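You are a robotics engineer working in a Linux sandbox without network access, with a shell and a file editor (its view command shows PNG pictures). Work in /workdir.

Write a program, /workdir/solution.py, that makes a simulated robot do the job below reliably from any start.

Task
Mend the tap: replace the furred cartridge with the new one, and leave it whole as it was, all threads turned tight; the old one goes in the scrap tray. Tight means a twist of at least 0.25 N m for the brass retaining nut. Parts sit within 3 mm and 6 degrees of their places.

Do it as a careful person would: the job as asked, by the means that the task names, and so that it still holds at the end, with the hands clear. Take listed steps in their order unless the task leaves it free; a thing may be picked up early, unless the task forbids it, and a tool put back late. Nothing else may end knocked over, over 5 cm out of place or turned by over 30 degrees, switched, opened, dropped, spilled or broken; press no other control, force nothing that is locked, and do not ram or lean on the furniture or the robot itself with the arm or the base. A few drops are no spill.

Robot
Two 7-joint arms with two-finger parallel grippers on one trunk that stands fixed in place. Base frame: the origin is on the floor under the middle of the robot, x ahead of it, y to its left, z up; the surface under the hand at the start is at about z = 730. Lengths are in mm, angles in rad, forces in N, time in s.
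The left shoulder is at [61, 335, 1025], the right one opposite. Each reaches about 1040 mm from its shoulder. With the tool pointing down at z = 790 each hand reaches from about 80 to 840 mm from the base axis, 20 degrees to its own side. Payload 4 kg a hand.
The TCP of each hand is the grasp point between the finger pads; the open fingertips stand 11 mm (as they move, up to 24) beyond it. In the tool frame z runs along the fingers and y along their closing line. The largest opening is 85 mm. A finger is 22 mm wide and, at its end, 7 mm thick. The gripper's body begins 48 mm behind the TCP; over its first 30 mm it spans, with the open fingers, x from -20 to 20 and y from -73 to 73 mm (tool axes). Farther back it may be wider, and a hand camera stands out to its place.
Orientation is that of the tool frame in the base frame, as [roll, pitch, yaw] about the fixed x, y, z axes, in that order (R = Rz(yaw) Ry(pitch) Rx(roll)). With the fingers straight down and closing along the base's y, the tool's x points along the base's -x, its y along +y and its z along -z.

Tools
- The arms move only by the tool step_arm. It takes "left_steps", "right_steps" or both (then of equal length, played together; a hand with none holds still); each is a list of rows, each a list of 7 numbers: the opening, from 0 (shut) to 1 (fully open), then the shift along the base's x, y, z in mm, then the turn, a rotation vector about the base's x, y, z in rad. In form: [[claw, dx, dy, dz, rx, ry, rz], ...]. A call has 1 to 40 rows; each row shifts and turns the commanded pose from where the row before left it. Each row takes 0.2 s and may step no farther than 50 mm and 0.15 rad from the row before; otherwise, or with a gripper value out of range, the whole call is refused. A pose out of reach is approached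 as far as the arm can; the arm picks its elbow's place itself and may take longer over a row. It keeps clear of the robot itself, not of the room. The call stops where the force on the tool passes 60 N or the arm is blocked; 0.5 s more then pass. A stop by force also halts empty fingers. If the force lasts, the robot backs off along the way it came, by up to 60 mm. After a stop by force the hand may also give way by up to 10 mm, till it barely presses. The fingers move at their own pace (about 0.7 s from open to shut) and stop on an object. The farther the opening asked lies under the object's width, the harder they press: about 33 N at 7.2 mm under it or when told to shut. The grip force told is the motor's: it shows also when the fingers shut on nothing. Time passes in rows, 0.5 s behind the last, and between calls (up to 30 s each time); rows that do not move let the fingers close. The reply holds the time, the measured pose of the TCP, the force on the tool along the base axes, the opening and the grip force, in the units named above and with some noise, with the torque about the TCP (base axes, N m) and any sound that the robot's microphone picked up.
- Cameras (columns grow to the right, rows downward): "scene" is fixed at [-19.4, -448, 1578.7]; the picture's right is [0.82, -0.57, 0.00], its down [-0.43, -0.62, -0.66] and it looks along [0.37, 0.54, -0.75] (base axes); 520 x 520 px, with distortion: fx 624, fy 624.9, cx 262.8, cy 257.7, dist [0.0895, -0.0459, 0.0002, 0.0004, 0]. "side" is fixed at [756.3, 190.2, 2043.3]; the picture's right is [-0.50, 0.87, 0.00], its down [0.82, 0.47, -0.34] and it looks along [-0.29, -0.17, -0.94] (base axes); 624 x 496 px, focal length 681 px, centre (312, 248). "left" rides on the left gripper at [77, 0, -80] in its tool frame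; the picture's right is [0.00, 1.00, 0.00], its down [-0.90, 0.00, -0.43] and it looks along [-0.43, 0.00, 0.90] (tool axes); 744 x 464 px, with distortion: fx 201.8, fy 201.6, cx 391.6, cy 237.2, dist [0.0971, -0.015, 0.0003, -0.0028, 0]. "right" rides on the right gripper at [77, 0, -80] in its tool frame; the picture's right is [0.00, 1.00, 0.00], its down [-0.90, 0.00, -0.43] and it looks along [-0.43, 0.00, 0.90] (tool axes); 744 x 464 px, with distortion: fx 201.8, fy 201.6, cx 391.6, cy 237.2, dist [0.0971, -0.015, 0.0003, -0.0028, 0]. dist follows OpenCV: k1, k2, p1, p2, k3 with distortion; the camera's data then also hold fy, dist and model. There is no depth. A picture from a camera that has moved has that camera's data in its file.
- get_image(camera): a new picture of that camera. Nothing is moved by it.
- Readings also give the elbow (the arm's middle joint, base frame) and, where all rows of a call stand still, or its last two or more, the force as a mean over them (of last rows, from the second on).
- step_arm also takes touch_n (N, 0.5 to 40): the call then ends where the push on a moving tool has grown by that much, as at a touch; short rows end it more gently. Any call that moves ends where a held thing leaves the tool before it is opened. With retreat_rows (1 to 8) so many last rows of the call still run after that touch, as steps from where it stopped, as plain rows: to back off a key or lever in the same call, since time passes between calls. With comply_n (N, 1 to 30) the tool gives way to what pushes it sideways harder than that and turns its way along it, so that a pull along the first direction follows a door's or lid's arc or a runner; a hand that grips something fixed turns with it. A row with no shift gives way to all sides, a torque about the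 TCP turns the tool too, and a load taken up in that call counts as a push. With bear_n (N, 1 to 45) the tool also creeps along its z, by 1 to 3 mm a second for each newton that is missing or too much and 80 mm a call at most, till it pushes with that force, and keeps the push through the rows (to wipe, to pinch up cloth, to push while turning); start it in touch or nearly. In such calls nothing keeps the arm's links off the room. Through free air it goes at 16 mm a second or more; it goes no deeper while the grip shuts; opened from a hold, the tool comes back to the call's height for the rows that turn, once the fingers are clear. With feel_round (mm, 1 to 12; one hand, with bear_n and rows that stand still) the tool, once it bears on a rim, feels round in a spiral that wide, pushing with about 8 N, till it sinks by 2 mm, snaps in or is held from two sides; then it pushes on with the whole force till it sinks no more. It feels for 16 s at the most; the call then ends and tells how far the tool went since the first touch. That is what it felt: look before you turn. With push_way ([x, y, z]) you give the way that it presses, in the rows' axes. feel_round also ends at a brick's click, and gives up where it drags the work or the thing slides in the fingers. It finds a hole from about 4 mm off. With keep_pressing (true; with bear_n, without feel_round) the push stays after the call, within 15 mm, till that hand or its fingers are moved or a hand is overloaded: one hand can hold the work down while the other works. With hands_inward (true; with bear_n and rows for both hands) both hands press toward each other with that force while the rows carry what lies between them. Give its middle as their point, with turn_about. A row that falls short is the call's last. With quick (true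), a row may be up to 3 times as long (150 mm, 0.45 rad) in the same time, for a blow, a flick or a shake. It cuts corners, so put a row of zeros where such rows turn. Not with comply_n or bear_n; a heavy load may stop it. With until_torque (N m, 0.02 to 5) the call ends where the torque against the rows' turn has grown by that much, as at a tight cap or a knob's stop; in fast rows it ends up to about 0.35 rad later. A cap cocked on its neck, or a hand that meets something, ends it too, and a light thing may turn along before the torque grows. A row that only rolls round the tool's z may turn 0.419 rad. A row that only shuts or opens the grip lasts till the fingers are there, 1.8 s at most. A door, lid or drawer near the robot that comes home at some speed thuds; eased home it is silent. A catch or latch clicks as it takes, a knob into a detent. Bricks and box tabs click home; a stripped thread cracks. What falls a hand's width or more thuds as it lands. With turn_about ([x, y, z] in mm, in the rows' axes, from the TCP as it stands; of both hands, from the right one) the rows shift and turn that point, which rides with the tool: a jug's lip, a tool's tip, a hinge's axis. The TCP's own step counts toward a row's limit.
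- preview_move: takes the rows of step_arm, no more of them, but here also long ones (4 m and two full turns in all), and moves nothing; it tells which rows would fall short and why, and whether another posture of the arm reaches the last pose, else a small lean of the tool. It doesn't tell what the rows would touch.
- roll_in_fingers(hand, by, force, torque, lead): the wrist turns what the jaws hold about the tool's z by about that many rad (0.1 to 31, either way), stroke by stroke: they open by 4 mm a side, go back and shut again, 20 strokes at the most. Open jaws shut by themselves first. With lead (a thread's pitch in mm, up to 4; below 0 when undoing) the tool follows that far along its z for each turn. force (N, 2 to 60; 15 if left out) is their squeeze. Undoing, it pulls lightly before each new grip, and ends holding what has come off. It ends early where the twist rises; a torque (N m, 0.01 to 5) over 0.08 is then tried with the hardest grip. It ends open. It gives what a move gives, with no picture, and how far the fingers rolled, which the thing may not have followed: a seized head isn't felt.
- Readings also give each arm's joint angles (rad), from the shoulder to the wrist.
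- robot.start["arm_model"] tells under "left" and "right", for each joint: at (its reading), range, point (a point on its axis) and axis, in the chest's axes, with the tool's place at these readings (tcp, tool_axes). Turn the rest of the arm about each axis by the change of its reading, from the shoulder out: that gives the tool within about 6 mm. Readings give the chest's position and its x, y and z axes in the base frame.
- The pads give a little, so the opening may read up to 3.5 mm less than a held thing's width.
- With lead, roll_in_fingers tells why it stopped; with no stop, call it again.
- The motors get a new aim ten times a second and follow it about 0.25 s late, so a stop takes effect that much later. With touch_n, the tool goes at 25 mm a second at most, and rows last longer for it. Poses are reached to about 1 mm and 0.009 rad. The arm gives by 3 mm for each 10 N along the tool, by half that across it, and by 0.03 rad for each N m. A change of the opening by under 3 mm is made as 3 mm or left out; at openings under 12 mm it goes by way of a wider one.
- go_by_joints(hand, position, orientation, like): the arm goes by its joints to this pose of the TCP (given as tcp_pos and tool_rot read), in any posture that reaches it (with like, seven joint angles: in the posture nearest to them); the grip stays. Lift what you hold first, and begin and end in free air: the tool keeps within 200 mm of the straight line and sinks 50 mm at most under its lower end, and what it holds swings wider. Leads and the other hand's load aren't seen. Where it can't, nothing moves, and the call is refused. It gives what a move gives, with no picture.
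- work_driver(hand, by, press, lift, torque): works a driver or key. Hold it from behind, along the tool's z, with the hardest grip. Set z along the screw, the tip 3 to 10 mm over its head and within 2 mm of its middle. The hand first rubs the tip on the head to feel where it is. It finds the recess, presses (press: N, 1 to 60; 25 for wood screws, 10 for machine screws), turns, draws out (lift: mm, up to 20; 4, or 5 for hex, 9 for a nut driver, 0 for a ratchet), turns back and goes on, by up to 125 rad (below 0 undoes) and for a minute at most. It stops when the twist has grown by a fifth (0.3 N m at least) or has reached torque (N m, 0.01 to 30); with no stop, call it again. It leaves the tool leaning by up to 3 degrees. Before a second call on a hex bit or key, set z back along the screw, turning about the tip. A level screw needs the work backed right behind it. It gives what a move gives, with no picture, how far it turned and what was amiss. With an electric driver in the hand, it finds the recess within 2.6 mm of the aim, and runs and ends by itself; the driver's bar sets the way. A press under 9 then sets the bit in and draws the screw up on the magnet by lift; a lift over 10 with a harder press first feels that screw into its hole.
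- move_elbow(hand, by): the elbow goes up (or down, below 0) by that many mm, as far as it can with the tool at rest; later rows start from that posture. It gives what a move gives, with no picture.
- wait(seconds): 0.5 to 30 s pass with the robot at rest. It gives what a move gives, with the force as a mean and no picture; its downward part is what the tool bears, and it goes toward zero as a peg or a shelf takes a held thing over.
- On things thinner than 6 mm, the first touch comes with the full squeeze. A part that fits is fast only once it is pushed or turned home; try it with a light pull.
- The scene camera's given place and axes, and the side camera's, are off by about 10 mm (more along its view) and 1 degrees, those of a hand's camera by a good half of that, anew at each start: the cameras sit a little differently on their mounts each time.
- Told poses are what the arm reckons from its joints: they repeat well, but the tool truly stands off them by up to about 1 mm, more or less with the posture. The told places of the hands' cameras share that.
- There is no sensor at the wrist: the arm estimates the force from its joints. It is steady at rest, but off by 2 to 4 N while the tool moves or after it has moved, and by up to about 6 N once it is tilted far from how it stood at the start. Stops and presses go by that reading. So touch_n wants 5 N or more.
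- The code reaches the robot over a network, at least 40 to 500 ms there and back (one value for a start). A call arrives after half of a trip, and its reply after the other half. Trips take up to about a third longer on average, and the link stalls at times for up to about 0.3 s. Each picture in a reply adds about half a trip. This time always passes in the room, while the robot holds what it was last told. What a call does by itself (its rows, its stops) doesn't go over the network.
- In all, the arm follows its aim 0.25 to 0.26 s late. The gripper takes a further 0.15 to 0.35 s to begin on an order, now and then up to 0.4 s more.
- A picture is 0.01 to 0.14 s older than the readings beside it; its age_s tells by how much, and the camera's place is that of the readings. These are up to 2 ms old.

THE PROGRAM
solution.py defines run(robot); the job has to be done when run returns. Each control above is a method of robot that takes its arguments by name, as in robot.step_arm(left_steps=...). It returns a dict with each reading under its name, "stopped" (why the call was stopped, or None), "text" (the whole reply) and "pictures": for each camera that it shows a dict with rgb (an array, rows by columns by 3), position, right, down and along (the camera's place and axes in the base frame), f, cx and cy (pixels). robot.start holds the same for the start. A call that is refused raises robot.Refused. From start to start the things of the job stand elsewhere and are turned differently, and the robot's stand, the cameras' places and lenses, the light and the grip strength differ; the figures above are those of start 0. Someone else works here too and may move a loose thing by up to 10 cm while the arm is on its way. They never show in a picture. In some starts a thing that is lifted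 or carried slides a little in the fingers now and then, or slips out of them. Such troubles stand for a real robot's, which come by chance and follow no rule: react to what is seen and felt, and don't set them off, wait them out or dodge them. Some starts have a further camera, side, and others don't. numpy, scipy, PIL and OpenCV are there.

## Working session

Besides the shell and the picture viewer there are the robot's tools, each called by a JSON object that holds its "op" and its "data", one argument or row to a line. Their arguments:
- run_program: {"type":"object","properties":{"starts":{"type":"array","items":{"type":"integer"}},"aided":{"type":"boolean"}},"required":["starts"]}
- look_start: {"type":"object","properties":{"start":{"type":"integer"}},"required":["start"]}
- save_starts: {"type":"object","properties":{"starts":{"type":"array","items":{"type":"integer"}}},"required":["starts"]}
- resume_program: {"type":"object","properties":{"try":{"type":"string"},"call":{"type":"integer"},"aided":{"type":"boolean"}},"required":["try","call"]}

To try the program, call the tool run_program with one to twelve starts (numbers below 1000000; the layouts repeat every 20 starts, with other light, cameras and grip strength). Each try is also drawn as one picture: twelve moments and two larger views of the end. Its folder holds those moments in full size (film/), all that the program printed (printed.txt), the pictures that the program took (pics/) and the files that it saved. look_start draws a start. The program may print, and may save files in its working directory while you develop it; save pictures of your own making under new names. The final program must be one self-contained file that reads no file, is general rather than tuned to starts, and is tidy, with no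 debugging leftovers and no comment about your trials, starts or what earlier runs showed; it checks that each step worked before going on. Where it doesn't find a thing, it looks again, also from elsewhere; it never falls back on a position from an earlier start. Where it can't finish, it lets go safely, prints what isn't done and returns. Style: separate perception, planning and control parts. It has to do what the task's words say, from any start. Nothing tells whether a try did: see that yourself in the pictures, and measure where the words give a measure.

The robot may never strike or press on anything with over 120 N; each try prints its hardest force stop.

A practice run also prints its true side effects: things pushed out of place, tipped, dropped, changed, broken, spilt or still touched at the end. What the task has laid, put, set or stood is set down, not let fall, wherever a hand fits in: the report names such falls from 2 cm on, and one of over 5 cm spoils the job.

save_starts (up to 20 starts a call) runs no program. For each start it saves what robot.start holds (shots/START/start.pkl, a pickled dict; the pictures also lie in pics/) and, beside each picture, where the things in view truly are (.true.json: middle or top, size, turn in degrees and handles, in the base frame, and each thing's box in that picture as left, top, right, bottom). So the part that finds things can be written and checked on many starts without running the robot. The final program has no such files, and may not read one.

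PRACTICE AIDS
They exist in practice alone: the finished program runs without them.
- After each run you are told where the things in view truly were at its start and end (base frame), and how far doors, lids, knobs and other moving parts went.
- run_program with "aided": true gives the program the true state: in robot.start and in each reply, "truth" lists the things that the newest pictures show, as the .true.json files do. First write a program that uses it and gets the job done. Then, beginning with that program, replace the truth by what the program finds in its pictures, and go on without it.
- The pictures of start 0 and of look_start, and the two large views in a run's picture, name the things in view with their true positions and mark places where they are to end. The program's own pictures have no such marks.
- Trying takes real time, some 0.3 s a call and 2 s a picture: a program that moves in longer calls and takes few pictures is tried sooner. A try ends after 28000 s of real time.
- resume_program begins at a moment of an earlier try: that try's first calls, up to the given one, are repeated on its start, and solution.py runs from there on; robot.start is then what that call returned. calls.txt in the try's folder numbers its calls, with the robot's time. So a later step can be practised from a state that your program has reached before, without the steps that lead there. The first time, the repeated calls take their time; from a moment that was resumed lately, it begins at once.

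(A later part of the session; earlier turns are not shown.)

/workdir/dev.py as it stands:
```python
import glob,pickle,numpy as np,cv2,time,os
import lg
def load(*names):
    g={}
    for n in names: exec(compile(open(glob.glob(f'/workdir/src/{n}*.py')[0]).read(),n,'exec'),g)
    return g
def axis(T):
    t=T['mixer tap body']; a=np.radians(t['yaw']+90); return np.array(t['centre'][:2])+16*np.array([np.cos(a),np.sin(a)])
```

```bash
cd /workdir; cat src/p5_scene.py
```

```text
CELL = 3.0
MAP = level_grid(np.arange(60, 960, CELL), np.arange(-780, 780, CELL), 0.0)

SURE = 0.25     # the least merit of a match that is acted on


def cells(points):
    """The indices of the map's cells under these points."""
    index = np.round((points[..., :2] - MAP[0, 0, :2]) / CELL).astype(int)
    return tuple(np.moveaxis(np.clip(index, 0, np.array(MAP.shape[:2]) - 1), -1, 0))


def disc(radius):
    return cv2.getStructuringElement(cv2.MORPH_ELLIPSE, (2 * round(radius / CELL) + 1,) * 2)


def peaks(strength, spacing, least):
    """The places of a map's highest values, the highest first, no nearer to each other than `spacing`."""
    strength = strength.copy()
    while strength.max() > least:
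        row, column = np.unravel_index(strength.argmax(), strength.shape)
        yield MAP[row, column]
        cv2.circle(strength, (int(column), int(row)), int(spacing / CELL), least, -1)


class HandCamera:
    """A hand's camera. How it sits on its mount is found from the wide open fingers in its pictures."""

    NOMINAL = Pose([76.6, 0, -79.8], np.array([[0, 1, 0], [-0.9025, 0, -0.4307], [-0.4307, 0, 0.9025]]).T)

    def __init__(self, pictures, tool, table):
        """`tool` is the pose at which the first picture was taken, which has to show the table."""
        views, axes = [View(picture, self.NOMINAL) for picture in pictures], self.NOMINAL.rot.T
        rough = fit(finger_edges(), views, [], shifts(18, axes), 0.5)
        fine = fit(rough.body, views, [], shifts(1.2, axes) + turns(0.03, axes), 0.04)
        self.mount, self.trusted = fine.body.pose.inverse() @ self.NOMINAL, fine.edges > 0.55
        view = View(pictures[0], tool @ self.mount)
        points = level_grid(np.arange(330, 600, 8.0), np.arange(-450, 450, 8.0), table)
        self.wood = np.median(view.sample(view.rgb, points)[view.shows(points, [])], 0)

    def view(self, picture, hand):
        return View(picture, hand.pose @ self.mount, self.wood, [hand])


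class Scene:
    """What is where, as far as it has been seen."""

    def __init__(self):
        self.table = 730.0
        self.bodies = {}
        self.mounted = [OLD, *reversed(COVERS)]
        self.bare = self.top = self.tall = np.zeros(MAP.shape[:2], np.uint8)

    def others(self, thing):
        left_out = [TAP, *self.mounted] if thing is TAP else [thing]
        return [body for other, body in self.bodies.items() if other not in left_out]

    def seat(self, part):
        return self.bodies[TAP].pose.raised(part.seat)

    def model(self, thing):
        return self.with_parts(TAP.shape) if thing is TAP else thing.shape

    def with_parts(self, solid):
        return Body(solid, *[part.shape.at(Pose(UP * part.seat)) for part in self.mounted])

    def note(self, thing, pose):
        self.bodies[thing] = thing.shape.at(pose)
        if thing is TAP:
            self.bodies.update({part: part.shape.at(self.seat(part)) for part in self.mounted})

    def forget(self, part):
        self.bodies.pop(part, None)
        self.mounted = [other for other in self.mounted if other is not part]

    def map_table(self, views):
        """Where the bare table shows in any of the views, and how far its top reaches."""
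        wood = np.max([smooth(view.sample(view.layer("wood"), MAP + UP * self.table), 1.5) for view in views], 0)
        bare = cv2.morphologyEx((wood > 0.5).astype(np.uint8), cv2.MORPH_OPEN, disc(9))
        outline = max(cv2.findContours(bare, cv2.RETR_EXTERNAL, cv2.CHAIN_APPROX_SIMPLE)[0], key=cv2.contourArea)
        self.top = cv2.fillConvexPoly(np.zeros_like(bare), cv2.convexHull(outline), 1)
        self.bare = cv2.morphologyEx(bare, cv2.MORPH_CLOSE, disc(9)) * self.top

    def map_background(self):
        """Whatever hides the table behind the tap counts as tall, and is left alone."""
        behind = MAP[..., 0] > self.bodies[TAP].pose.pos[0] + 110
        self.tall = cv2.morphologyEx((1 - self.bare) * behind, cv2.MORPH_OPEN, disc(30))
        self.top = self.top * (1 - cv2.dilate(self.tall, disc(15)))

    def relief(self, bodies):
        """A map of the height of the table with these bodies on it."""
        heights = np.full(MAP.shape[:2], self.table, np.float32)
        for body in bodies:
            skin = body.skin()
            window = tuple(slice(*ends) for ends in cells(np.array([skin.min(0) - CELL, skin.max(0) + 2 * CELL])))
            points = MAP[window] + UP * skin[:, 2].max()
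            for _ in range(25):
                points[..., 2] -= np.maximum(body.distance(points) - 1.5, 0)
            heights[window] = np.maximum(heights[window], (points[..., 2] - 1.5) * (body.distance(points) < 2))
        return heights

    def ground(self, thing):
        """A map of the surfaces that the thing may be lying on."""
        bases = [body for base, body in self.bodies.items() if base in (TRAY, BOARD) and thing.seat]
        if thing.seat and TAP in self.bodies:
            bases.append(Body(SLAB).at(self.bodies[TAP].pose))
        return self.relief(bases)

    def guesses(self, thing, views, near, reach):
        """The thing in each way of resting at each place where its colour shows, and a part on the tap too."""
        shape, ground, cover = self.model(thing), self.ground(thing), self.others(thing)
        points, size = MAP + UP * (ground[..., None] + shape.middle()[2]), np.ptp(shape.points[:, 1])
        strength = 0
        for view in views:
            found = view.sample(view.layer(thing.colour), points) * self.top
            found *= (found > 0.2) & (np.linalg.norm(MAP - near * [1, 1, 0], axis=-1) < reach + size)
            found[found > 0] *= view.shows(points[found > 0], cover)
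            strength = strength + smooth(found, size / 5 / CELL)
        for seed in itertools.islice(peaks(strength, max(20, size / 2), 0.12), 150 if thing.seat else 6):
            yield [shape.at(Pose(rot=rot)).stood(seed + UP * ground[cells(seed)]) for rot in thing.rests()]
        if thing.seat and np.linalg.norm((self.seat(thing).pos - near)[:2]) < reach:
            yield [shape.at(self.seat(thing).raised(height)) for height in np.arange(0, 155 - thing.seat, 4)]

    def search(self, thing, views, near=np.zeros(3), reach=np.inf):
        """The matches that the views bear out best, the best first."""
        cover, leeway = self.others(thing), max(12, np.ptp(thing.shape.points[:, 1]) / 4)
        rough = []
        for guesses in self.guesses(thing, views, near, reach):
            rough += best_first([fit(guess, views, cover, shifts(leeway), leeway / 4) for guess in guesses])[:4]
        return best_first([self.refine(thing, match.body, views, leeway / 2, 0.3) for match in best_first(rough)[:20]])

    def refine(self, thing, body, views, leeway, angle):
        """Fit a resting thing's place and heading."""
        headed = thing.symmetry or np.sin(body.tilt()) > 0.1
        return fit(body, views, self.others(thing), shifts(leeway) + turns(angle) * bool(headed))

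    def follow(self, thing, view):
        """Fit a thing anew near where it was, or farther off if it was moved. Tells whether the view shows it."""
        body = self.model(thing).at(self.bodies[thing].pose)
        match = self.refine(thing, body, [view], 7, 0.12)
        if match.merit < SURE:
            match = best_first([match] + self.search(thing, [view], body.middle(), 120))[0]
        if match.merit < SURE:
            return False
        if thing is TAP:
            match = fit(self.with_parts(TAP_MOUTH).at(match.body.pose), [view], [], shifts(2.5), 0.05)
        self.note(thing, match.body.pose)
        return True

    def spot(self, thing, views):
        """Note the thing where the views show it best. Tells whether they show it."""
        matches = [match for match in self.search(thing, views) if match.merit > SURE * 0.7]
        if matches:
            self.note(thing, matches[0].body.pose)
        return bool(matches)

    def suspects(self, thing, view):
        """A few bodies at different places that deserve a closer look."""
        bodies = []
        for match in self.search(thing, [view]):
            if match.merit > SURE * 0.8 and all(np.linalg.norm(match.body.middle() - body.middle()) > 30 for body in bodies):
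                bodies.append(match.body)
        return bodies[:3]

    def examine(self, thing, views, near):
        """Note the thing if close views show it near that place, however it may lean. Tells whether they do."""
        for match in self.search(thing, views, near, 15)[:1]:
            askew = fit(match.body, views, self.others(thing), shifts(5, np.eye(3)) + turns(0.25, np.eye(3)[:2]))
            askew = self.refine(thing, askew.body, views, 2, 0.1)
            match = askew if askew.merit > match.merit + 0.1 else match
            if match.merit > SURE * 1.4:
                self.note(thing, match.body.pose)
                return True
        return False

    def is_seated(self, part, view):
        """Whether the view shows the part at the height and heading of its seat."""
        seat = self.seat(part)
        freedoms = shifts(9, [UP]) + turns(0.2) * part.symmetry
        match = fit(part.shape.at(seat), [view], self.others(part), freedoms)
        off = seat.inverse() @ match.body.pose
        return match.merit > SURE and abs(off.pos[2]) < 2.8 and abs(heading(off.rot[:, 0])) < 0.07

    def is_fast(self, part):
        """Whether the part sits where it may be snapped or screwed on."""
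        return part.proud > 0 and np.linalg.norm(self.bodies[part].pose.pos - self.seat(part).pos) < 7

    def way_out(self, body):
        """How far a part has to rise to be clear of the tap, or of what else it rests on."""
        tap = self.model(TAP).at(self.bodies[TAP].pose)
        on_tap = np.linalg.norm((body.pose.pos - tap.pose.pos)[:2]) < 20
        return 15 + on_tap * max(0, tap.skin()[:, 2].max() - body.skin()[:, 2].min())

    def held(self, part, body, view):
        """Fit a carried part, which most likely stays as it was gripped or sinks a little in the fingers."""
        across, closing, along = view.cover[0].pose.rot.T
        spin = turns(0.1, [body.pose.rot[:, 2]]) * part.symmetry
        sunk = fit(body, [view], [], shifts(9, [UP]) + spin, 0.05)
        free = fit(sunk.body, [view], [], shifts(6, [across, along]) + turns(0.3, [closing]) + spin, 0.05)
        return free if free.edges > sunk.edges + 0.08 else sunk
```

```bash
cd /workdir; cat src/p6_plan.py src/p7_arm.py
```

```text
HOVER = 55.0
YAWS = sorted(np.arange(-5, 7) * np.pi / 6, key=abs)
LEANS = (0, 0.3, -0.3, 0.66, -0.66, 0.87)      # above 0 the camera is on the upper side
PULLING_LEAN = 0.66                             # leaves room for the hand that holds the tap down


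@dataclass
class Move:
    """An arm picks a part of some width at a pose of its tool, and puts it down as `put`."""
    arm: "Arm"
    width: float
    pick: Pose
    put: Body = None
    final: bool = False

    @property
    def opening(self):
        return self.width + 20

    def place(self, hold):
        """The tool's pose at the end, if the part has the pose `hold` in its frame."""
        return self.put.pose @ hold.inverse()


def wanting(heights, points):
    """How far these points would have to rise to be above a map of heights."""
    return np.max(heights[cells(points)] - points[:, 2])


def tilted_to(axis, new_axis):
    normal = np.cross(axis, new_axis)
    return turn(normal * np.arctan2(np.linalg.norm(normal), axis @ new_axis) / max(np.linalg.norm(normal), 1e-9))


class Planner:
    """Plans moves and routes among all things but the part that is to be moved."""

    def __init__(self, scene, part=None):
        self.scene, self.part = scene, part
        relief = scene.relief(scene.others(part))
        free = scene.bare * (relief < scene.table + 1)
        self.room = cv2.distanceTransform(free.astype(np.uint8), cv2.DIST_L2, 5) * CELL
        relief[scene.tall > 0] = scene.table + 280
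        self.close, self.wide = cv2.dilate(relief, disc(3)), cv2.dilate(relief, disc(18))

    def route(self, arm, goal, load=None):
        """Up, across and down to the goal: high with an empty hand, as low as is safe with a load."""
        points = np.concatenate([hand_body(arm.opening if load else arm.claw).skin(), load.skin() if load else NO_POINTS])
        safe = np.maximum(self.wide + 12, self.scene.table + (30 if load else 175))
        path = [arm.aim] + arm.sweep(arm.aim, goal, 25)
        lowest = min(arm.aim.pos[2], goal.pos[2]) if load else 0
        heights = [max(pose.pos[2] + wanting(safe, pose.outward(points)), lowest or pose.pos[2]) for pose in path]
        path = [pose.raised(max(heights[max(i - 1, 0):i + 2]) - pose.pos[2]) for i, pose in enumerate(path)]
        return [path[0], *path, path[-1], goal]

    def allows(self, move, pose):
        """Whether the open hand can come down to this pose."""
        return (move.arm.reaches(pose) and move.arm.reaches(self.overhead(pose))
                and wanting(self.close, pose.outward(hand_body(move.opening).skin())) < 0)

    def grasp(self, body, rot):
        """The width gripped and the tool's pose, with the fingertips clear of the faces the part is to rest on."""
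        axis = body.pose.rot[:, 2]
        lying = abs(axis[2]) < 0.8
        height, width = self.part.grips[-1 if lying else 0]
        tip = body.pose.outward(UP * height) + 9 * rot[:, 2]
        for up in [axis] * bool(lying) + [UP]:
            tip = tip + up * max(0, np.min(body.skin() @ up) + 1.5 - tip @ up + 11 * abs(rot[:, 0] @ up))
        return width, Pose(tip - rot[:, 2] * fingertip(width), rot)

    def picks(self, arms, body, leans=LEANS):
        """The ways to take the part, the plainest first."""
        axis = body.pose.rot[:, 2]
        if self.part.symmetry:
            closings = [body.pose.rot[:, 1] * side for side in (-1, 1) if abs(body.pose.rot[2, 1]) < 0.4]
        elif abs(axis[2]) < 0.99:
            closings = [level(heading(axis) + side * np.pi / 2) for side in (-1, 1)]
        else:
            closings = [tilted_to(UP * np.sign(axis[2]), axis) @ level(yaw - np.pi / 2) for yaw in YAWS]
        choices = []
        for arm, closing, lean in itertools.product(arms, closings, leans):
            flat = level(heading(closing))
            yaw = wrap(heading(closing) + np.pi / 2)
            rot = tilted_to(flat, closing) @ turn(flat * lean) @ attitude(yaw)
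            cost = abs(lean) + 0.1 * abs(yaw) + np.linalg.norm(body.pose.pos - arm.shoulder) / 2000
            choices.append((cost, Move(arm, *self.grasp(body, rot))))
        return (move for _, move in sorted(choices, key=lambda choice: choice[0]) if self.allows(move, move.pick))

    def spots(self, body):
        """Free places on the table, the nearest to the part and to the tap first."""
        away = [np.linalg.norm((MAP - pos)[..., :2], axis=-1) for pos in (self.scene.bodies[TAP].pose.pos, body.middle())]
        handy = (self.room > 62) / (away[0] + 0.6 * away[1])
        return [spot + UP * self.scene.table for spot in itertools.islice(peaks(handy, 30, 0), 60)]

    def puts(self, move, body, axis, spots, room=45):
        """The move with each possible way of ending it at one of the spots, the part's axis tilted as given."""
        hold = move.pick.inverse() @ body.pose
        rot = tilted_to(body.pose.rot[:, 2], axis) @ move.pick.rot
        if -rot[2, 2] < np.cos(0.95):
            return
        for spot, yaw in itertools.product(spots, YAWS):
            turned = turn(UP * (yaw - yaw_and_swing(rot)[0])) @ rot
            ended = replace(move, put=body.at(Pose(rot=turned) @ hold).stood(spot))
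            if self.room[cells(ended.put.skin())].min() >= room and self.allows(ended, ended.place(hold)):
                yield ended

    def finishing(self, move, body, goal):
        """Endings of the move at the goal: TAP, TRAY or, for None, upright on the table."""
        axis = body.pose.rot[:, 2]
        if goal is TRAY:
            floor = self.scene.bodies[TRAY].pose.outward(UP * 4)
            yield from self.puts(move, body, resting_axis(body), [floor], room=0)
        elif goal is None and axis[2] > 0.8:
            yield from self.puts(move, body, UP, self.spots(body))
        elif goal is TAP and move.pick.rot[:, 2] @ axis < -0.995:
            hold = move.pick.inverse() @ body.pose
            seat = self.scene.seat(self.part)
            rot = seat.rot if self.part.symmetry else tilted_to(attitude(0) @ hold.rot @ UP, UP) @ attitude(0) @ hold.rot
            ended = replace(move, put=body.at(Pose(seat.pos, rot)))
            if self.allows(ended, ended.place(hold)):
                yield ended

    def righting(self, move, body):
        """Endings of the move that bring the part a quarter turn nearer to upright."""
        axis = body.pose.rot[:, 2]
        ahead = level(heading(move.pick.rot[:, 1]) + np.pi / 2)
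        for new_axis in [] if axis[2] > 0.8 else [UP] if axis[2] > -0.8 else [ahead, -ahead]:
            yield from self.puts(move, body, new_axis, self.spots(body))

    def advances(self, arms, body, goal, leans=LEANS):
        """Moves that get the part to its goal, else turn it toward upright."""
        moves = list(self.picks(arms, body, leans))
        for move in moves:
            yield from (replace(ended, final=True) for ended in self.finishing(move, body, goal))
        for move in moves:
            yield from self.righting(move, body)

    def plans(self, arms, goal, all_arms, leans):
        """Moves for `arms`, the best first. If none advances the part, it is shifted to where one does."""
        body = self.scene.bodies[self.part]
        yield from self.advances(arms, body, goal, leans)
        for move in itertools.islice(self.picks(arms, body, leans), 6):
            for ended in self.puts(move, body, resting_axis(body), self.spots(body)):
                if any(self.advances(all_arms, ended.put, goal)):
                    yield ended

    def stations(self, move):
        """The main poses that the tool goes through in a move."""
        place = move.place(move.pick.inverse() @ self.scene.bodies[self.part].pose)
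        return [self.overhead(move.pick), move.pick, move.pick.raised(HOVER), place.raised(HOVER), place,
                self.overhead(place)]

    def overhead(self, pose):
        return pose.raised(self.scene.table + 215 - pose.pos[2])

    def vantage(self, arm, pose):
        """The pose itself if the hand can be there; else the first such pose above it or toward home."""
        for share in np.linspace(0, 1, 30):
            trial = pose.shifted(share * (arm.home.pos - pose.pos) * [1, 1, 0])
            trial = trial.raised(max(0, wanting(self.wide + 25, trial.outward(hand_body(OPEN).skin()))))
            if arm.reaches(trial) and arm.reaches(self.overhead(trial)):
                return trial
        return arm.home


def resting_axis(body):
    """The body's axis once it has settled on a level surface."""
    axis = body.pose.rot[:, 2]
    return UP * np.sign(axis[2]) if abs(axis[2]) > 0.8 else level(heading(axis))
class Setback(Exception):
    """A step did not go as planned."""


class Arm:
    """One arm: its reach, its readings and its elementary moves."""

    UPPER, FORE, WRIST = 421.0, 314.0, 310.0

    def __init__(self, robot, hand):
        self.robot, self.hand = robot, hand
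        self.side = 1 if hand == "left" else -1
        self.shoulder = np.array([60, 335 * self.side, 1025.0])
        self.home = Pose([480, 335 * self.side, 1080], attitude(0))
        self.claw = OPEN
        self.read(robot.start)
        self.aim = self.pose

    def read(self, reply):
        self.pose = Pose(reply[self.hand + "_tcp_pos"],
                         Rotation.from_euler("xyz", reply[self.hand + "_tool_rot"]).as_matrix())
        self.opening = reply[self.hand + "_opening"]
        self.support = reply[self.hand + "_ft_force"][2]
        self.twist = reply[self.hand + "_wrist_torque"][2]
        self.stopped, self.heard = reply.get("stopped"), str(reply.get("heard"))

    def bearing(self, pos):
        return heading(pos - self.shoulder)

    def wound(self, pose):
        """How far the hand is turned from pointing its camera away from the shoulder."""
        return wrap(yaw_and_swing(pose.rot)[0] - self.bearing(pose.pos))

    def reaches(self, pose):
        """Whether the pose leaves elbow and wrist well inside their ranges."""
        way = pose.pos - self.WRIST * pose.rot[:, 2] - self.shoulder
        span = np.linalg.norm(way)
        if not 290 < span < 705:
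            return False
        droop = np.arccos((span ** 2 + self.FORE ** 2 - self.UPPER ** 2) / (2 * span * self.FORE))
        forearm = turn(level(heading(way) + np.pi / 2) * droop) @ way / span
        return forearm @ pose.rot[:, 2] > np.cos(1.9) and abs(self.wound(pose)) < 2.3

    def sweep(self, start, end, pace=45.0, rate=0.14):
        """Poses in steps of at most `pace` mm and `rate` rad from start to end, without winding the wrist up."""
        (yaw, swing), (yaw2, swing2) = [(self.bearing(pose.pos) + self.wound(pose), yaw_and_swing(pose.rot)[1])
                                        for pose in (start, end)]
        angle = abs(yaw2 - yaw) + np.linalg.norm(swing2 - swing)
        count = int(max(np.linalg.norm(end.pos - start.pos) / pace, angle / rate)) + 1
        return [Pose(start.pos + share * (end.pos - start.pos),
                     attitude(yaw + share * (yaw2 - yaw), swing + share * (swing2 - swing)))
                for share in np.arange(1, count + 1) / count]

    def path(self, poses, *steps):
        return [pose for start, end in zip([self.aim, *poses], poses) for pose in self.sweep(start, end, *steps)]

    def rows(self, poses):
        return {self.hand + "_steps": [
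            [self.claw / OPEN, *map(float, new.pos - old.pos), *map(float, turn_between(old.rot, new.rot))]
            for old, new in zip([self.aim, *poses], poses)]}

    def can_pass(self, poses):
        """Asks the robot whether the arm can go through these poses."""
        return "fall short" not in self.robot.preview_move(**self.rows(self.path(poses, 400, 0.5)))["text"]

    def step(self, poses, **limits):
        """Play these poses as rows. Tells whether they were played to the end."""
        for first in range(0, len(poses), 40):
            batch = poses[first:first + 40]
            self.read(self.robot.step_arm(**self.rows(batch), **limits))
            miss = self.pose.pos - batch[-1].pos
            arrived = not self.stopped and np.linalg.norm(miss) < 2
            self.aim = Pose(batch[-1].pos + 0.4 * miss, self.pose.rot) if arrived else self.pose
            if self.stopped:
                return False
        return True

    def move(self, *poses, pace=45.0, **limits):
        return self.step(self.path(poses, pace), **limits)

    def travel(self, *poses, **limits):
        """Move through free air."""
        if not self.move(*poses, **limits) or np.linalg.norm(self.pose.pos - poses[-1].pos) > 8:
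            raise Setback(f"the {self.hand} hand did not arrive ({self.stopped})")

    def rise(self, height, **limits):
        return self.move(self.aim.raised(height), **limits)

    def feel(self, pose, force=7):
        """Go slowly toward a pose. Tells whether something was touched on the way."""
        return not self.move(pose, pace=3.5, touch_n=force)

    def centre(self, pose):
        """Come within a fraction of a millimetre of standing over that pose."""
        for _ in range(3):
            if np.linalg.norm((self.pose.pos - pose.pos)[:2]) > 0.4:
                self.move(Pose([*pose.pos[:2], self.aim.pos[2]], pose.rot))

    def roll(self, angle, rise=0.0, **limits):
        """Turn about the tool's z, anticlockwise as seen from above."""
        count = int(abs(angle) / 0.4) + 1
        return self.step([Pose(self.aim.pos + UP * rise * share, self.aim.rot @ turn(-UP * angle * share))
                          for share in np.arange(1, count + 1) / count], **limits)

    def grip(self, opening):
        self.claw = min(opening, OPEN)
        self.step([self.aim])

    def holds(self, width):
        return self.claw == 0 and -5 < self.opening - width < 3

    def go_home(self):
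        """By the joints, into the posture that has the elbow up and the wrist unwound."""
        self.read(self.robot.go_by_joints(hand=self.hand, position=self.home.pos.tolist(),
                                          orientation=[np.pi, 0.0, 0.0], like=[0.0, 0.4, 0.0, 1.5, 0.0, 1.25, 0.0]))
        self.aim = self.pose

    def is_home(self):
        return np.linalg.norm(self.pose.pos - self.home.pos) < 10
```

```bash
cd /workdir; cat src/p8_job.py; cat spy.py; cat fx.py; cat lg.py
```

```text
class Lost(Exception):
    """The job cannot go on."""


class Job:
    """Takes the tap apart and puts it together again, checking each step."""

    PITCH, STROKE = 1.5, 4.2        # the nut's thread in mm, and the turn of one stroke in rad

    def __init__(self, robot):
        self.robot, self.scene = robot, Scene()
        self.arms = [Arm(robot, "right"), Arm(robot, "left")]
        self.cameras = {}
        self.carrier = self.load = None     # the arm that carries a part, and that part in its tool frame
        self.last_seen = None

    # Getting about

    def travel(self, arm, goal, planner=None):
        planner = planner or Planner(self.scene)
        arm.travel(*planner.route(arm, goal, self.load if arm is self.carrier else None))

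    def send_home(self, arm):
        if not arm.is_home():
            self.travel(arm, arm.home)
            arm.go_home()

    def other(self, arm):
        return self.arms[arm is self.arms[0]]

    # Looking

    def picture(self, arm):
        return self.robot.get_image(camera=arm.hand)["pictures"][arm.hand]

    def look(self, arm, picture=None):
        return self.cameras[arm].view(picture or self.picture(arm), hand_body(arm.opening).at(arm.pose))

    def look_at(self, point, height, lean=0.0):
        """A view by the nearer hand from above that point, or from as near to there as it can get."""
        arm = min(self.arms, key=lambda arm: np.linalg.norm(point - arm.shoulder))
        self.send_home(self.other(arm))
        arm.claw, planner = OPEN, Planner(self.scene)
        self.travel(arm, planner.vantage(arm, Pose(point + UP * height, attitude(0, [0, -lean, 0]))), planner)
        return self.look(arm)

    def survey(self):
        """Calibrate the hands' cameras, map the table and find what stands on it."""
        views = []
        for arm in self.arms:
            arm.go_home()
        for arm in self.arms:
            shots = []
            for pose in (arm.home, Pose([520, 190 * arm.side, 1090], attitude(0, [0, -0.45, 0]))):
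                arm.travel(pose)
                shots.append((self.picture(arm), hand_body(OPEN).at(arm.pose)))
            arm.travel(arm.home)
            self.cameras[arm] = HandCamera([picture for picture, _ in shots], shots[0][1].pose, self.scene.table)
            views += [self.cameras[arm].view(*shot) for shot in shots]
        self.scene.map_table(views)
        for thing in (TAP, TRAY, BOARD, NEW):
            if not self.scene.spot(thing, views) and thing is not BOARD:
                self.find(thing, np.array([480, 0, self.scene.table]))
            if thing is TAP:
                self.scene.map_background()

    def find(self, thing, near):
        """Look for a thing from above that place, then from elsewhere, till close views confirm it."""
        places = [near[:2], (480, 60), (480, -300), (480, 300), (330, -60), (600, -200), (600, 200), near[:2] - (60, 0)]
        for place in places:
            view = self.look_at(np.array([*place, self.scene.table]), 250, 0.3)
            for body in self.scene.suspects(thing, view):
                views = [self.look_at(body.middle() + [0, aside, 0], 110) for aside in (-35, 35)]
                if self.scene.examine(thing, views, body.middle()):
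                    return
        raise Lost(f"the {thing.name} is not to be found")

    def sight(self, arm, thing):
        """Check on a thing from where the hand is."""
        view = self.look(arm)
        if not self.scene.follow(TAP if thing in self.scene.mounted else thing, view):
            raise Setback(f"the {thing.name} is not where it was")
        return view

    def sight_load(self, part, view):
        """Check that the part is still in the fingers, and how."""
        arm = self.carrier
        match = self.scene.held(part, self.load.moved(arm.pose), view)
        if match.merit < SURE:
            raise Setback(f"the {part.name} is not in the fingers as it was")
        self.load = match.body.moved(arm.pose.inverse())

    # Taking

    def choose(self, part, goal, arms):
        fast = self.scene.is_fast(part)
        leans = LEANS if not fast else [0] if part is NUT else [PULLING_LEAN]
        planner = Planner(self.scene, part)
        for move in itertools.islice(planner.plans(arms, goal, self.arms, leans), 25):
            if move.arm.can_pass(planner.stations(move)):
                return move, planner
        raise Setback(f"there is no way to move the {part.name}")

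    def approach(self, part, goal):
        """Bring a hand over the part, and make sure of the part's place from there. Gives the move to be made."""
        move, planner = self.choose(part, goal, self.arms)
        arm = move.arm
        self.send_home(self.other(arm))
        if self.scene.is_fast(part) and part is not NUT:
            self.send_home(arm)
            self.steady(self.other(arm))
        for _ in range(3):
            arm.claw = min(move.opening, OPEN)
            self.travel(arm, move.pick.raised(HOVER), planner)
            self.sight(arm, part)
            move, planner = self.choose(part, goal, [arm])
            off = arm.pose.inverse() @ move.pick.raised(HOVER)
            if np.linalg.norm(off.pos) < 20 and np.trace(off.rot) > 2.9:
                return move, planner
        raise Setback(f"the {part.name} does not stay put")

    def take(self, part, move):
        """Grip the part, free it if it is fast, and lift it clear."""
        arm, body, fast = move.arm, self.scene.bodies[part], self.scene.is_fast(part)
        arm.claw = min(move.opening, OPEN)
        arm.travel(move.pick.raised(HOVER - 5))
        arm.travel(move.pick.raised(8), pace=5, touch_n=10)
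        arm.travel(move.pick, pace=4, touch_n=10)
        arm.centre(move.pick)
        arm.grip(0)
        if not arm.holds(move.width):
            raise Setback(f"the fingers shut to {arm.opening} mm on the {part.name}")
        load = self.scene.refine(part, body, [self.look(arm)], 3, 0.1).body.moved(arm.pose.inverse())
        if fast:
            self.unscrew(move) if part is NUT else self.pull(arm, part)
        self.scene.forget(part)
        self.carrier, self.load = arm, load
        arm.travel(arm.aim.raised(self.scene.way_out(load.moved(arm.pose))), pace=5, touch_n=14)
        self.release_tap(self.other(arm))

    def steady(self, arm):
        """Hold the tap's slab down with the shut fingertips, from the arm's own side."""
        arm.claw, rot = 0, attitude(0, [-0.55 * arm.side, 0, 0])

        def post():
            return Pose(self.scene.bodies[TAP].pose.outward(np.array([-46, 48 * arm.side, 26])) - rot[:, 2] * fingertip(0), rot)

        self.travel(arm, post().raised(160))
        self.sight(arm, TAP)
        arm.travel(post().raised(160), post().raised(40), post().raised(12))
        if not arm.feel(post().raised(-12), 6):
            raise Setback("the slab was not felt")
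        for _ in range(6):
            if arm.support < 14:
                arm.rise(-1.5)

    def release_tap(self, arm):
        """Draw back the hand that held the tap down."""
        for _ in range(2):
            if arm.pose.pos[2] < self.scene.table + 80 and arm.claw == 0:
                arm.move(arm.aim.raised(15), arm.aim.raised(15).shifted(-200 * arm.aim.rot[:, 2]))
        self.send_home(arm)

    def pull(self, arm, part):
        start = arm.pose.pos[2]
        while arm.holds(part.grips[0][1]) and arm.support > -48 and not arm.stopped:
            arm.rise(2)
            if "pop" in arm.heard or arm.pose.pos[2] - start > 15:
                return
        raise Setback(f"the {part.name} does not come off")

    def regrip(self, move, wound):
        """Let go of the nut, turn the hand till it is wound so far, and grip again."""
        arm = move.arm
        arm.grip(move.opening)
        arm.roll(wound - arm.wound(arm.aim))
        arm.centre(Pose(self.scene.seat(NUT).pos, arm.aim.rot))
        arm.grip(0)

    def unscrew(self, move):
        arm = move.arm
        for _ in range(9):
            self.regrip(move, -self.STROKE / 2)
            arm.roll(self.STROKE, self.PITCH * self.STROKE / (2 * np.pi))
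            height, support = arm.pose.pos[2], arm.support
            arm.rise(4)
            if arm.pose.pos[2] - height > 2.5 and support - arm.support < 5:
                return
            arm.rise(-4)
        raise Setback("the nut does not come off")

    # Putting down

    def set_down(self, part, move, planner, goal):
        arm = move.arm
        for _ in range(3):
            self.travel(arm, move.place(self.load.pose).raised(25), planner)
            view = self.look(arm)
            self.sight_load(part, view)
            if goal is not TRAY:
                break
            before = self.scene.bodies[TRAY].pose.pos
            if not self.scene.follow(TRAY, view):
                self.scene.forget(TRAY)
                raise Setback("the scrap tray is not where it was")
            shift = self.scene.bodies[TRAY].pose.pos - before
            move, planner = replace(move, put=move.put.moved(Pose(shift))), Planner(self.scene, part)
            if np.linalg.norm(shift) < 12:
                break
        place = move.place(self.load.pose)
        arm.travel(place.raised(12))
        if not arm.feel(place.raised(-8)) or abs(arm.pose.pos[2] - place.pos[2]) > 5 or not arm.holds(move.width):
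            raise Setback(f"the {part.name} did not come to rest where it should")
        self.scene.note(part, move.put.pose)
        self.open_hand(arm, move.opening)

    def open_hand(self, arm, opening):
        arm.grip(opening)
        self.carrier = self.load = None
        arm.travel(arm.aim.raised(HOVER), pace=20)

    def insert(self, part, move, planner):
        """Line the part up with the tap as both show in one picture, and lower it till it rests."""
        arm = move.arm
        entry = self.scene.way_out(move.put)
        for _ in range(4):
            before = move.put.pose.pos
            self.travel(arm, move.place(self.load.pose).shifted([-35, 0, entry + 3]), planner)
            self.sight_load(part, self.sight(arm, TAP))
            seat, planner = self.scene.seat(part), Planner(self.scene, part)
            move = replace(move, put=move.put.at(seat if part.symmetry else Pose(seat.pos, move.put.pose.rot)))
            if np.linalg.norm(seat.pos - before) > 10:
                continue
            place = move.place(self.load.pose)
            arm.travel(place.raised(entry))
            for height in np.linspace(entry - 10, -5, int(entry / 14) + 2):
                arm.centre(place)
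                if arm.feel(place.raised(height)):
                    break
            if abs(arm.pose.pos[2] - place.pos[2] - part.proud) < 2.5 and arm.holds(move.width):
                return move
            arm.travel(place.raised(entry), pace=5, touch_n=14)
        raise Setback(f"the {part.name} does not go onto the tap")

    def screw(self, move):
        """Run the nut down its thread, then twist it tight."""
        arm = move.arm
        for _ in range(8):
            self.regrip(move, self.STROKE / 2)
            arm.rise(-1)
            if not arm.roll(-self.STROKE, -self.PITCH * self.STROKE / (2 * np.pi), until_torque=0.45):
                break
            arm.rise(1)
        for _ in range(4):
            self.regrip(move, 0)
            slack = arm.twist
            for _ in range(10):
                if arm.twist - slack < 0.42:
                    arm.roll(-0.03)
            taut = arm.twist
            arm.grip(move.opening)
            if taut - arm.twist > 0.35:
                return
        raise Setback("the nut does not get tight")

    def press(self, arm, part):
        """Press a part home with the fingertips, which are set to clear the spindle."""
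        arm.grip(28 if part is DOME else 10)
        top = self.scene.seat(part).pos + UP * (part.shape.points[:, 2].max() + fingertip(arm.claw))
        arm.travel(Pose(top + UP * 10, arm.aim.rot))
        if not arm.feel(arm.aim.raised(-16), 6):
            raise Setback(f"the {part.name} was not felt")
        for _ in range(12):
            if "snap" not in arm.heard and arm.support < 46:
                arm.rise(-3)
        clear = Pose(top + UP * 35, arm.aim.rot)
        if not arm.move(clear, pace=12):
            arm.travel(clear)

    def mount(self, part, move, planner):
        move = self.insert(part, move, planner)
        arm = move.arm
        self.carrier = self.load = None
        if part is NUT:
            self.screw(move)
        self.open_hand(arm, move.opening)
        if part in (DOME, LEVER):
            self.press(arm, part)
        self.scene.mounted.append(part)
        self.scene.note(TAP, self.scene.bodies[TAP].pose)
        if part is NUT:
            self.send_home(arm)
        self.travel(arm, Pose(self.scene.bodies[TAP].pose.pos + UP * 200, attitude(0)))
        if not self.scene.is_seated(part, self.sight(arm, TAP)):
            raise Setback(f"the {part.name} does not sit in its place")

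    # The job as a whole

    def let_go(self, part):
        """Put down what is carried, open the hands and raise them."""
        arm = self.carrier
        if arm:
            arm.grip(0)
            self.last_seen = arm.pose.pos
        if arm and arm.opening > 10:
            planner, body = Planner(self.scene, part), self.load.moved(arm.pose)
            for move in itertools.islice(planner.puts(Move(arm, arm.opening, arm.pose), body, resting_axis(body), planner.spots(body)), 1):
                arm.move(*planner.route(arm, move.place(self.load.pose).raised(25), self.load))
            arm.feel(arm.aim.raised(self.scene.table - arm.aim.pos[2]))
            self.last_seen = arm.pose.pos
        self.carrier = self.load = None
        for arm in self.arms:
            if arm.pose.pos[2] < self.scene.table + 250 and (arm.claw or arm.opening > 10):
                arm.grip(max(arm.claw, arm.opening + 15))
                arm.rise(HOVER, pace=20)
        for arm in self.arms:
            self.release_tap(arm)

    def bring(self, part, goal):
        """Get a part to its goal (TAP, TRAY, or None for the table), however often it has to be taken anew."""
        for _ in range(12):
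            try:
                for thing in (part, TRAY):
                    if thing not in self.scene.bodies:
                        self.find(thing, self.last_seen)
                self.last_seen = self.scene.bodies[part].middle()
                move, planner = self.approach(part, goal)
                self.take(part, move)
                if move.final and goal is TAP:
                    self.mount(part, move, planner)
                else:
                    self.set_down(part, move, planner, goal if move.final else None)
                if move.final and goal is TRAY:
                    self.sight(move.arm, part)
                if move.final:
                    return
            except (Setback, self.robot.Refused) as setback:
                print(f"Trying again: {setback}")
                self.let_go(part)
                self.scene.forget(part)
        raise Lost(f"the {part.name} could not be brought to its place")


def run(robot):
    job = Job(robot)
    steps = ([(part, None, "take off") for part in COVERS] + [(OLD, TRAY, "scrap")]
             + [(part, TAP, "fit") for part in (NEW, *reversed(COVERS))])
    try:
        job.survey()
        while steps:
            job.bring(*steps[0][:2])
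            steps.pop(0)
        for arm in job.arms:
            job.send_home(arm)
        print("The tap is mended.")
    except (Lost, Setback, robot.Refused) as trouble:
        print(f"Stopped: {trouble}. Not done: " + ", ".join(f"{verb} the {part.name}" for part, _, verb in steps))
import pickle,time,traceback,sys
LOG=[]; T={}; OUT=[]
TN={LEVER:'chrome tap lever',DOME:'chrome dome cover',LIMITER:'red limiter ring',NUT:'brass retaining nut',PRESSURE_RING:'black pressure ring',OLD:'furred cartridge',NEW:'new cartridge',TAP:'mixer tap body',TRAY:'scrap tray',BOARD:'spares board'}
def P(*a): OUT.append(' '.join(str(x) for x in a))
def where():
    f=sys._getframe(2); n=[]
    while f:
        if f.f_code.co_qualname.startswith('Job.') and '<' not in f.f_code.co_qualname: n.append(f.f_code.co_name)
        f=f.f_back
    return '/'.join(n[::-1][1:] or n)
class Spy:
    def __init__(s,robot): s.r=robot; s.start=robot.start; s.Refused=robot.Refused; s.last=robot.start; s.n=0; s.note(robot.start,'start')
    def note(s,r,tag):
        for t in r.get('truth') or []:
            if 'centre' in t: T[t['name']]=t
        LOG.append((tag,{k:v for k,v in r.items() if k!='text'}))
    def __getattr__(s,n):
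        def f(**kw):
            s.n+=1; tag=where(); HOOK(s,n,kw,tag)
            r=dict(getattr(s.r,n)(**kw))
            if n=='get_image': r['reading']={k:v for k,v in s.last.items() if k!='pictures'}; s.note(r,'pic '+tag); P('  #%d pic%d'%(s.n,sum(t.startswith('pic') for t,_ in LOG)-1),tag)
            elif n=='preview_move':
                if 'fall short' in r['text']: P('  #%d preview'%s.n,r['text'][:200])
            else:
                s.last=r; s.note(r,tag); h=kw.get('hand') or ('left' if 'left_steps' in kw else 'right')
                P('  #%d t%.0f'%(s.n,r['time_s']),tag,h[0],r[h+'_tcp_pos'],'F',r[h+'_ft_force'],'Tz',r[h+'_wrist_torque'][2],'op',r[h+'_opening'],(r['stopped'] or '')[28:70],r.get('heard') or '','REACH' if 'out of reach' in r['text'] else '')
            return r
        return f
def HOOK(s,n,kw,tag): pass
def terr(thing,body):
    t=T.get(TN[thing]); p=thing.shape.points
    return '' if not t else 'err %s tilt %.0f/%s'%(np.round(body.pose.outward((p.min(0)+p.max(0))/2)-t['centre'],1),np.degrees(body.tilt()),t['tilt'])
def wrapm(cls,name,after):
    old=getattr(cls,name)
    def new(self,*a,**k):
        t=time.process_time(); r=old(self,*a,**k); after(self,r,time.process_time()-t,*a); return r
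    setattr(cls,name,new)
LAST=[None]
_fit=fit
def fit(*a,**k): m=_fit(*a,**k); LAST.append(m); del LAST[:-3]; return m
ms=lambda m:'e%.2f c%.2f'%(m.edges,m.colours)
wrapm(Scene,'follow',lambda s,r,t,th,v:P('* follow',th.name,r,ms(LAST[-2]) if th is TAP else '',ms(LAST[-1]),terr(th,s.bodies[th]),'%.0fs'%t))
wrapm(Scene,'search',lambda s,r,t,th,*a:P('* search',th.name,[ms(m)+' '+str(np.round(m.body.middle())) for m in r[:1]],terr(th,r[0].body) if r else '','%.0fs'%t))
wrapm(Scene,'examine',lambda s,r,t,th,*a:P('* examine',th.name,r,LAST[-1] and ms(LAST[-1]),terr(th,s.bodies[th]) if r else ''))
wrapm(Scene,'held',lambda s,r,t,th,b,v:P('* held',th.name,ms(LAST[-2]),ms(LAST[-1]),'moved',np.round(r.body.middle()-b.middle(),1),'%.1fdeg'%np.degrees(np.linalg.norm(turn_between(b.pose.rot,r.body.pose.rot))),terr(th,r.body)))
wrapm(Scene,'is_seated',lambda s,r,t,th,v:P('* seated',th.name,r,ms(LAST[-1]),np.round(LAST[-1].body.pose.pos-s.seat(th).pos,1),T.get(TN[th],{}).get('foot_top_z')))
wrapm(Job,'choose',lambda s,r,t,th,*a:P('* plan',th.name,r[0].arm.hand,np.round(r[0].pick.pos),np.round(np.r_[yaw_and_swing(r[0].pick.rot)][:3],2),'->',np.round(r[0].put.pose.pos),'%.0f'%np.degrees(r[0].put.tilt()),r[0].final,'%.1fs'%t))
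_print=print
def print(*a): P('!!',*a); _print(*[str(x)[:160] for x in a])
_run=run
def run(robot):
    try: _run(Spy(robot))
    except Exception: P(traceback.format_exc()); _print(traceback.format_exc()[-300:])
    P('cpu',time.process_time())
    pickle.dump(LOG,open('log.pkl','wb')); open('out.txt','w').write('\n'.join(OUT))
from dev import *
globals().update(load('p0','p1','p2','p3','p4','p5','p6','p7','p8')); exec(open('/workdir/shapes0.py').read())
NOM=Pose([76.6,0,-79.8],np.array([[0,1,0],[-0.9025,0,-0.4307],[-0.4307,0,0.9025]]).T)
def calib(pics):
    V=[View(p,NOM) for p in pics]; A=NOM.rot.T
    m=fit(finger_edges(),V,[],shifts(18,A),.5); m=fit(m.body,V,[],shifts(1.2,A)+turns(.03,A),.04)
    return m.body.pose.inverse()@NOM,m.edges
try: M=pickle.load(open('/workdir/mounts2.pkl','rb'))
except Exception: M={}
def views(run):
    P=[p for p in lg.pics(run) if p['cam'] in('left','right')]; W={}; T={}
    for p in P:
        if (run,p['cam']) not in M:
            C=[q for q in P if q['tag'] in('cal','ready') and q['cam']==p['cam']]
            m,e=calib([C[i]['pic'] for i in (0,5)]); print(run,p['cam'],e); M[run,p['cam']]=(m.pos,m.rot); pickle.dump(M,open('/workdir/mounts2.pkl','wb'))
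        H=hand_of(p); v=View(p['pic'],H.pose@Pose(*M[run,p['cam']]),None,[H])
        if p['cam'] not in W:
            g=level_grid(np.arange(330,600,8.),np.arange(-450,450,8.),730)
            W[p['cam']]=np.median(v.sample(v.rgb,g)[v.shows(g,[])],0)
        v.wood=W[p['cam']]; p['view']=v; T.update(p['truth']); p['T']=dict(T)
    return P
def overlay(v,body,cover=[],half=48,sc=4,txt='',dots=True):
    e=body.marks(v.eye)[0]; px=v.project(e[v.shows(e,cover+[body])])
    c=np.round(v.project(body.middle()[None])[0]).astype(int).clip(-50,700)
    big=cv2.copyMakeBorder(v.rgb.astype(np.uint8),400,400,400,400,0)
    im=cv2.resize(big[c[1]-half+400:c[1]+half+400,c[0]-half+400:c[0]+half+400],None,fx=sc,fy=sc,interpolation=cv2.INTER_CUBIC)
    if dots:
        for q in (px-c+half+.5)*sc: 
            q=np.round(q-.5).astype(int)
            if 0<=q.min() and q.max()<len(im)-1: im[q[1]:q[1]+1+(sc>2),q[0]:q[0]+1+(sc>2)]=(0,255,0)
    cv2.putText(im,txt,(3,13),0,0.45,(255,255,0),1); return im

TN={LEVER:'chrome tap lever',DOME:'chrome dome cover',LIMITER:'red limiter ring',NUT:'brass retaining nut',PRESSURE_RING:'black pressure ring',OLD:'furred cartridge',NEW:'new cartridge',TAP:'mixer tap body',TRAY:'scrap tray',BOARD:'spares board'}
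def boxc(thing,body):
    p=thing.shape.points; return body.pose.outward((p.min(0)+p.max(0))/2)
def err(thing,m,T):
    t=T.get(TN[thing]); 
    return '%s e%.2f c%.2f d%s tilt %.0f/%s'%(thing.name[:7],m.edges,m.colours,np.round(boxc(thing,m.body)-t['centre']).astype(int) if t else '?',np.degrees(m.body.tilt()),t and t['tilt'])
import pickle,numpy as np,cv2
def pics(run):
    L=pickle.load(open(f'/workdir/runs/{run}/log.pkl','rb'))
    out=[]
    for tag,r in L:
        if tag.startswith('pic '):
            cam=list(r['pictures'])[0]
            out.append(dict(tag=tag[4:],cam=cam,pic=r['pictures'][cam],reading=r.get('reading'),truth={t['name']:t for t in r.get('truth') or [] if 'centre' in t},r=r))
    return out
def sheet(ims,nc,path='/workdir/view/a.png',tags=None,sc=1):
    ims=[cv2.resize(np.ascontiguousarray(i),None,fx=sc,fy=sc,interpolation=cv2.INTER_CUBIC) for i in ims]
    if tags:
        for i,t in zip(ims,tags): cv2.putText(i,t,(3,13),0,0.45,(255,255,0),1)
    while len(ims)%nc: ims.append(ims[0]*0)
    cv2.imwrite(path,np.vstack([np.hstack(ims[i:i+nc]) for i in range(0,len(ims),nc)])[:,:,::-1])
```

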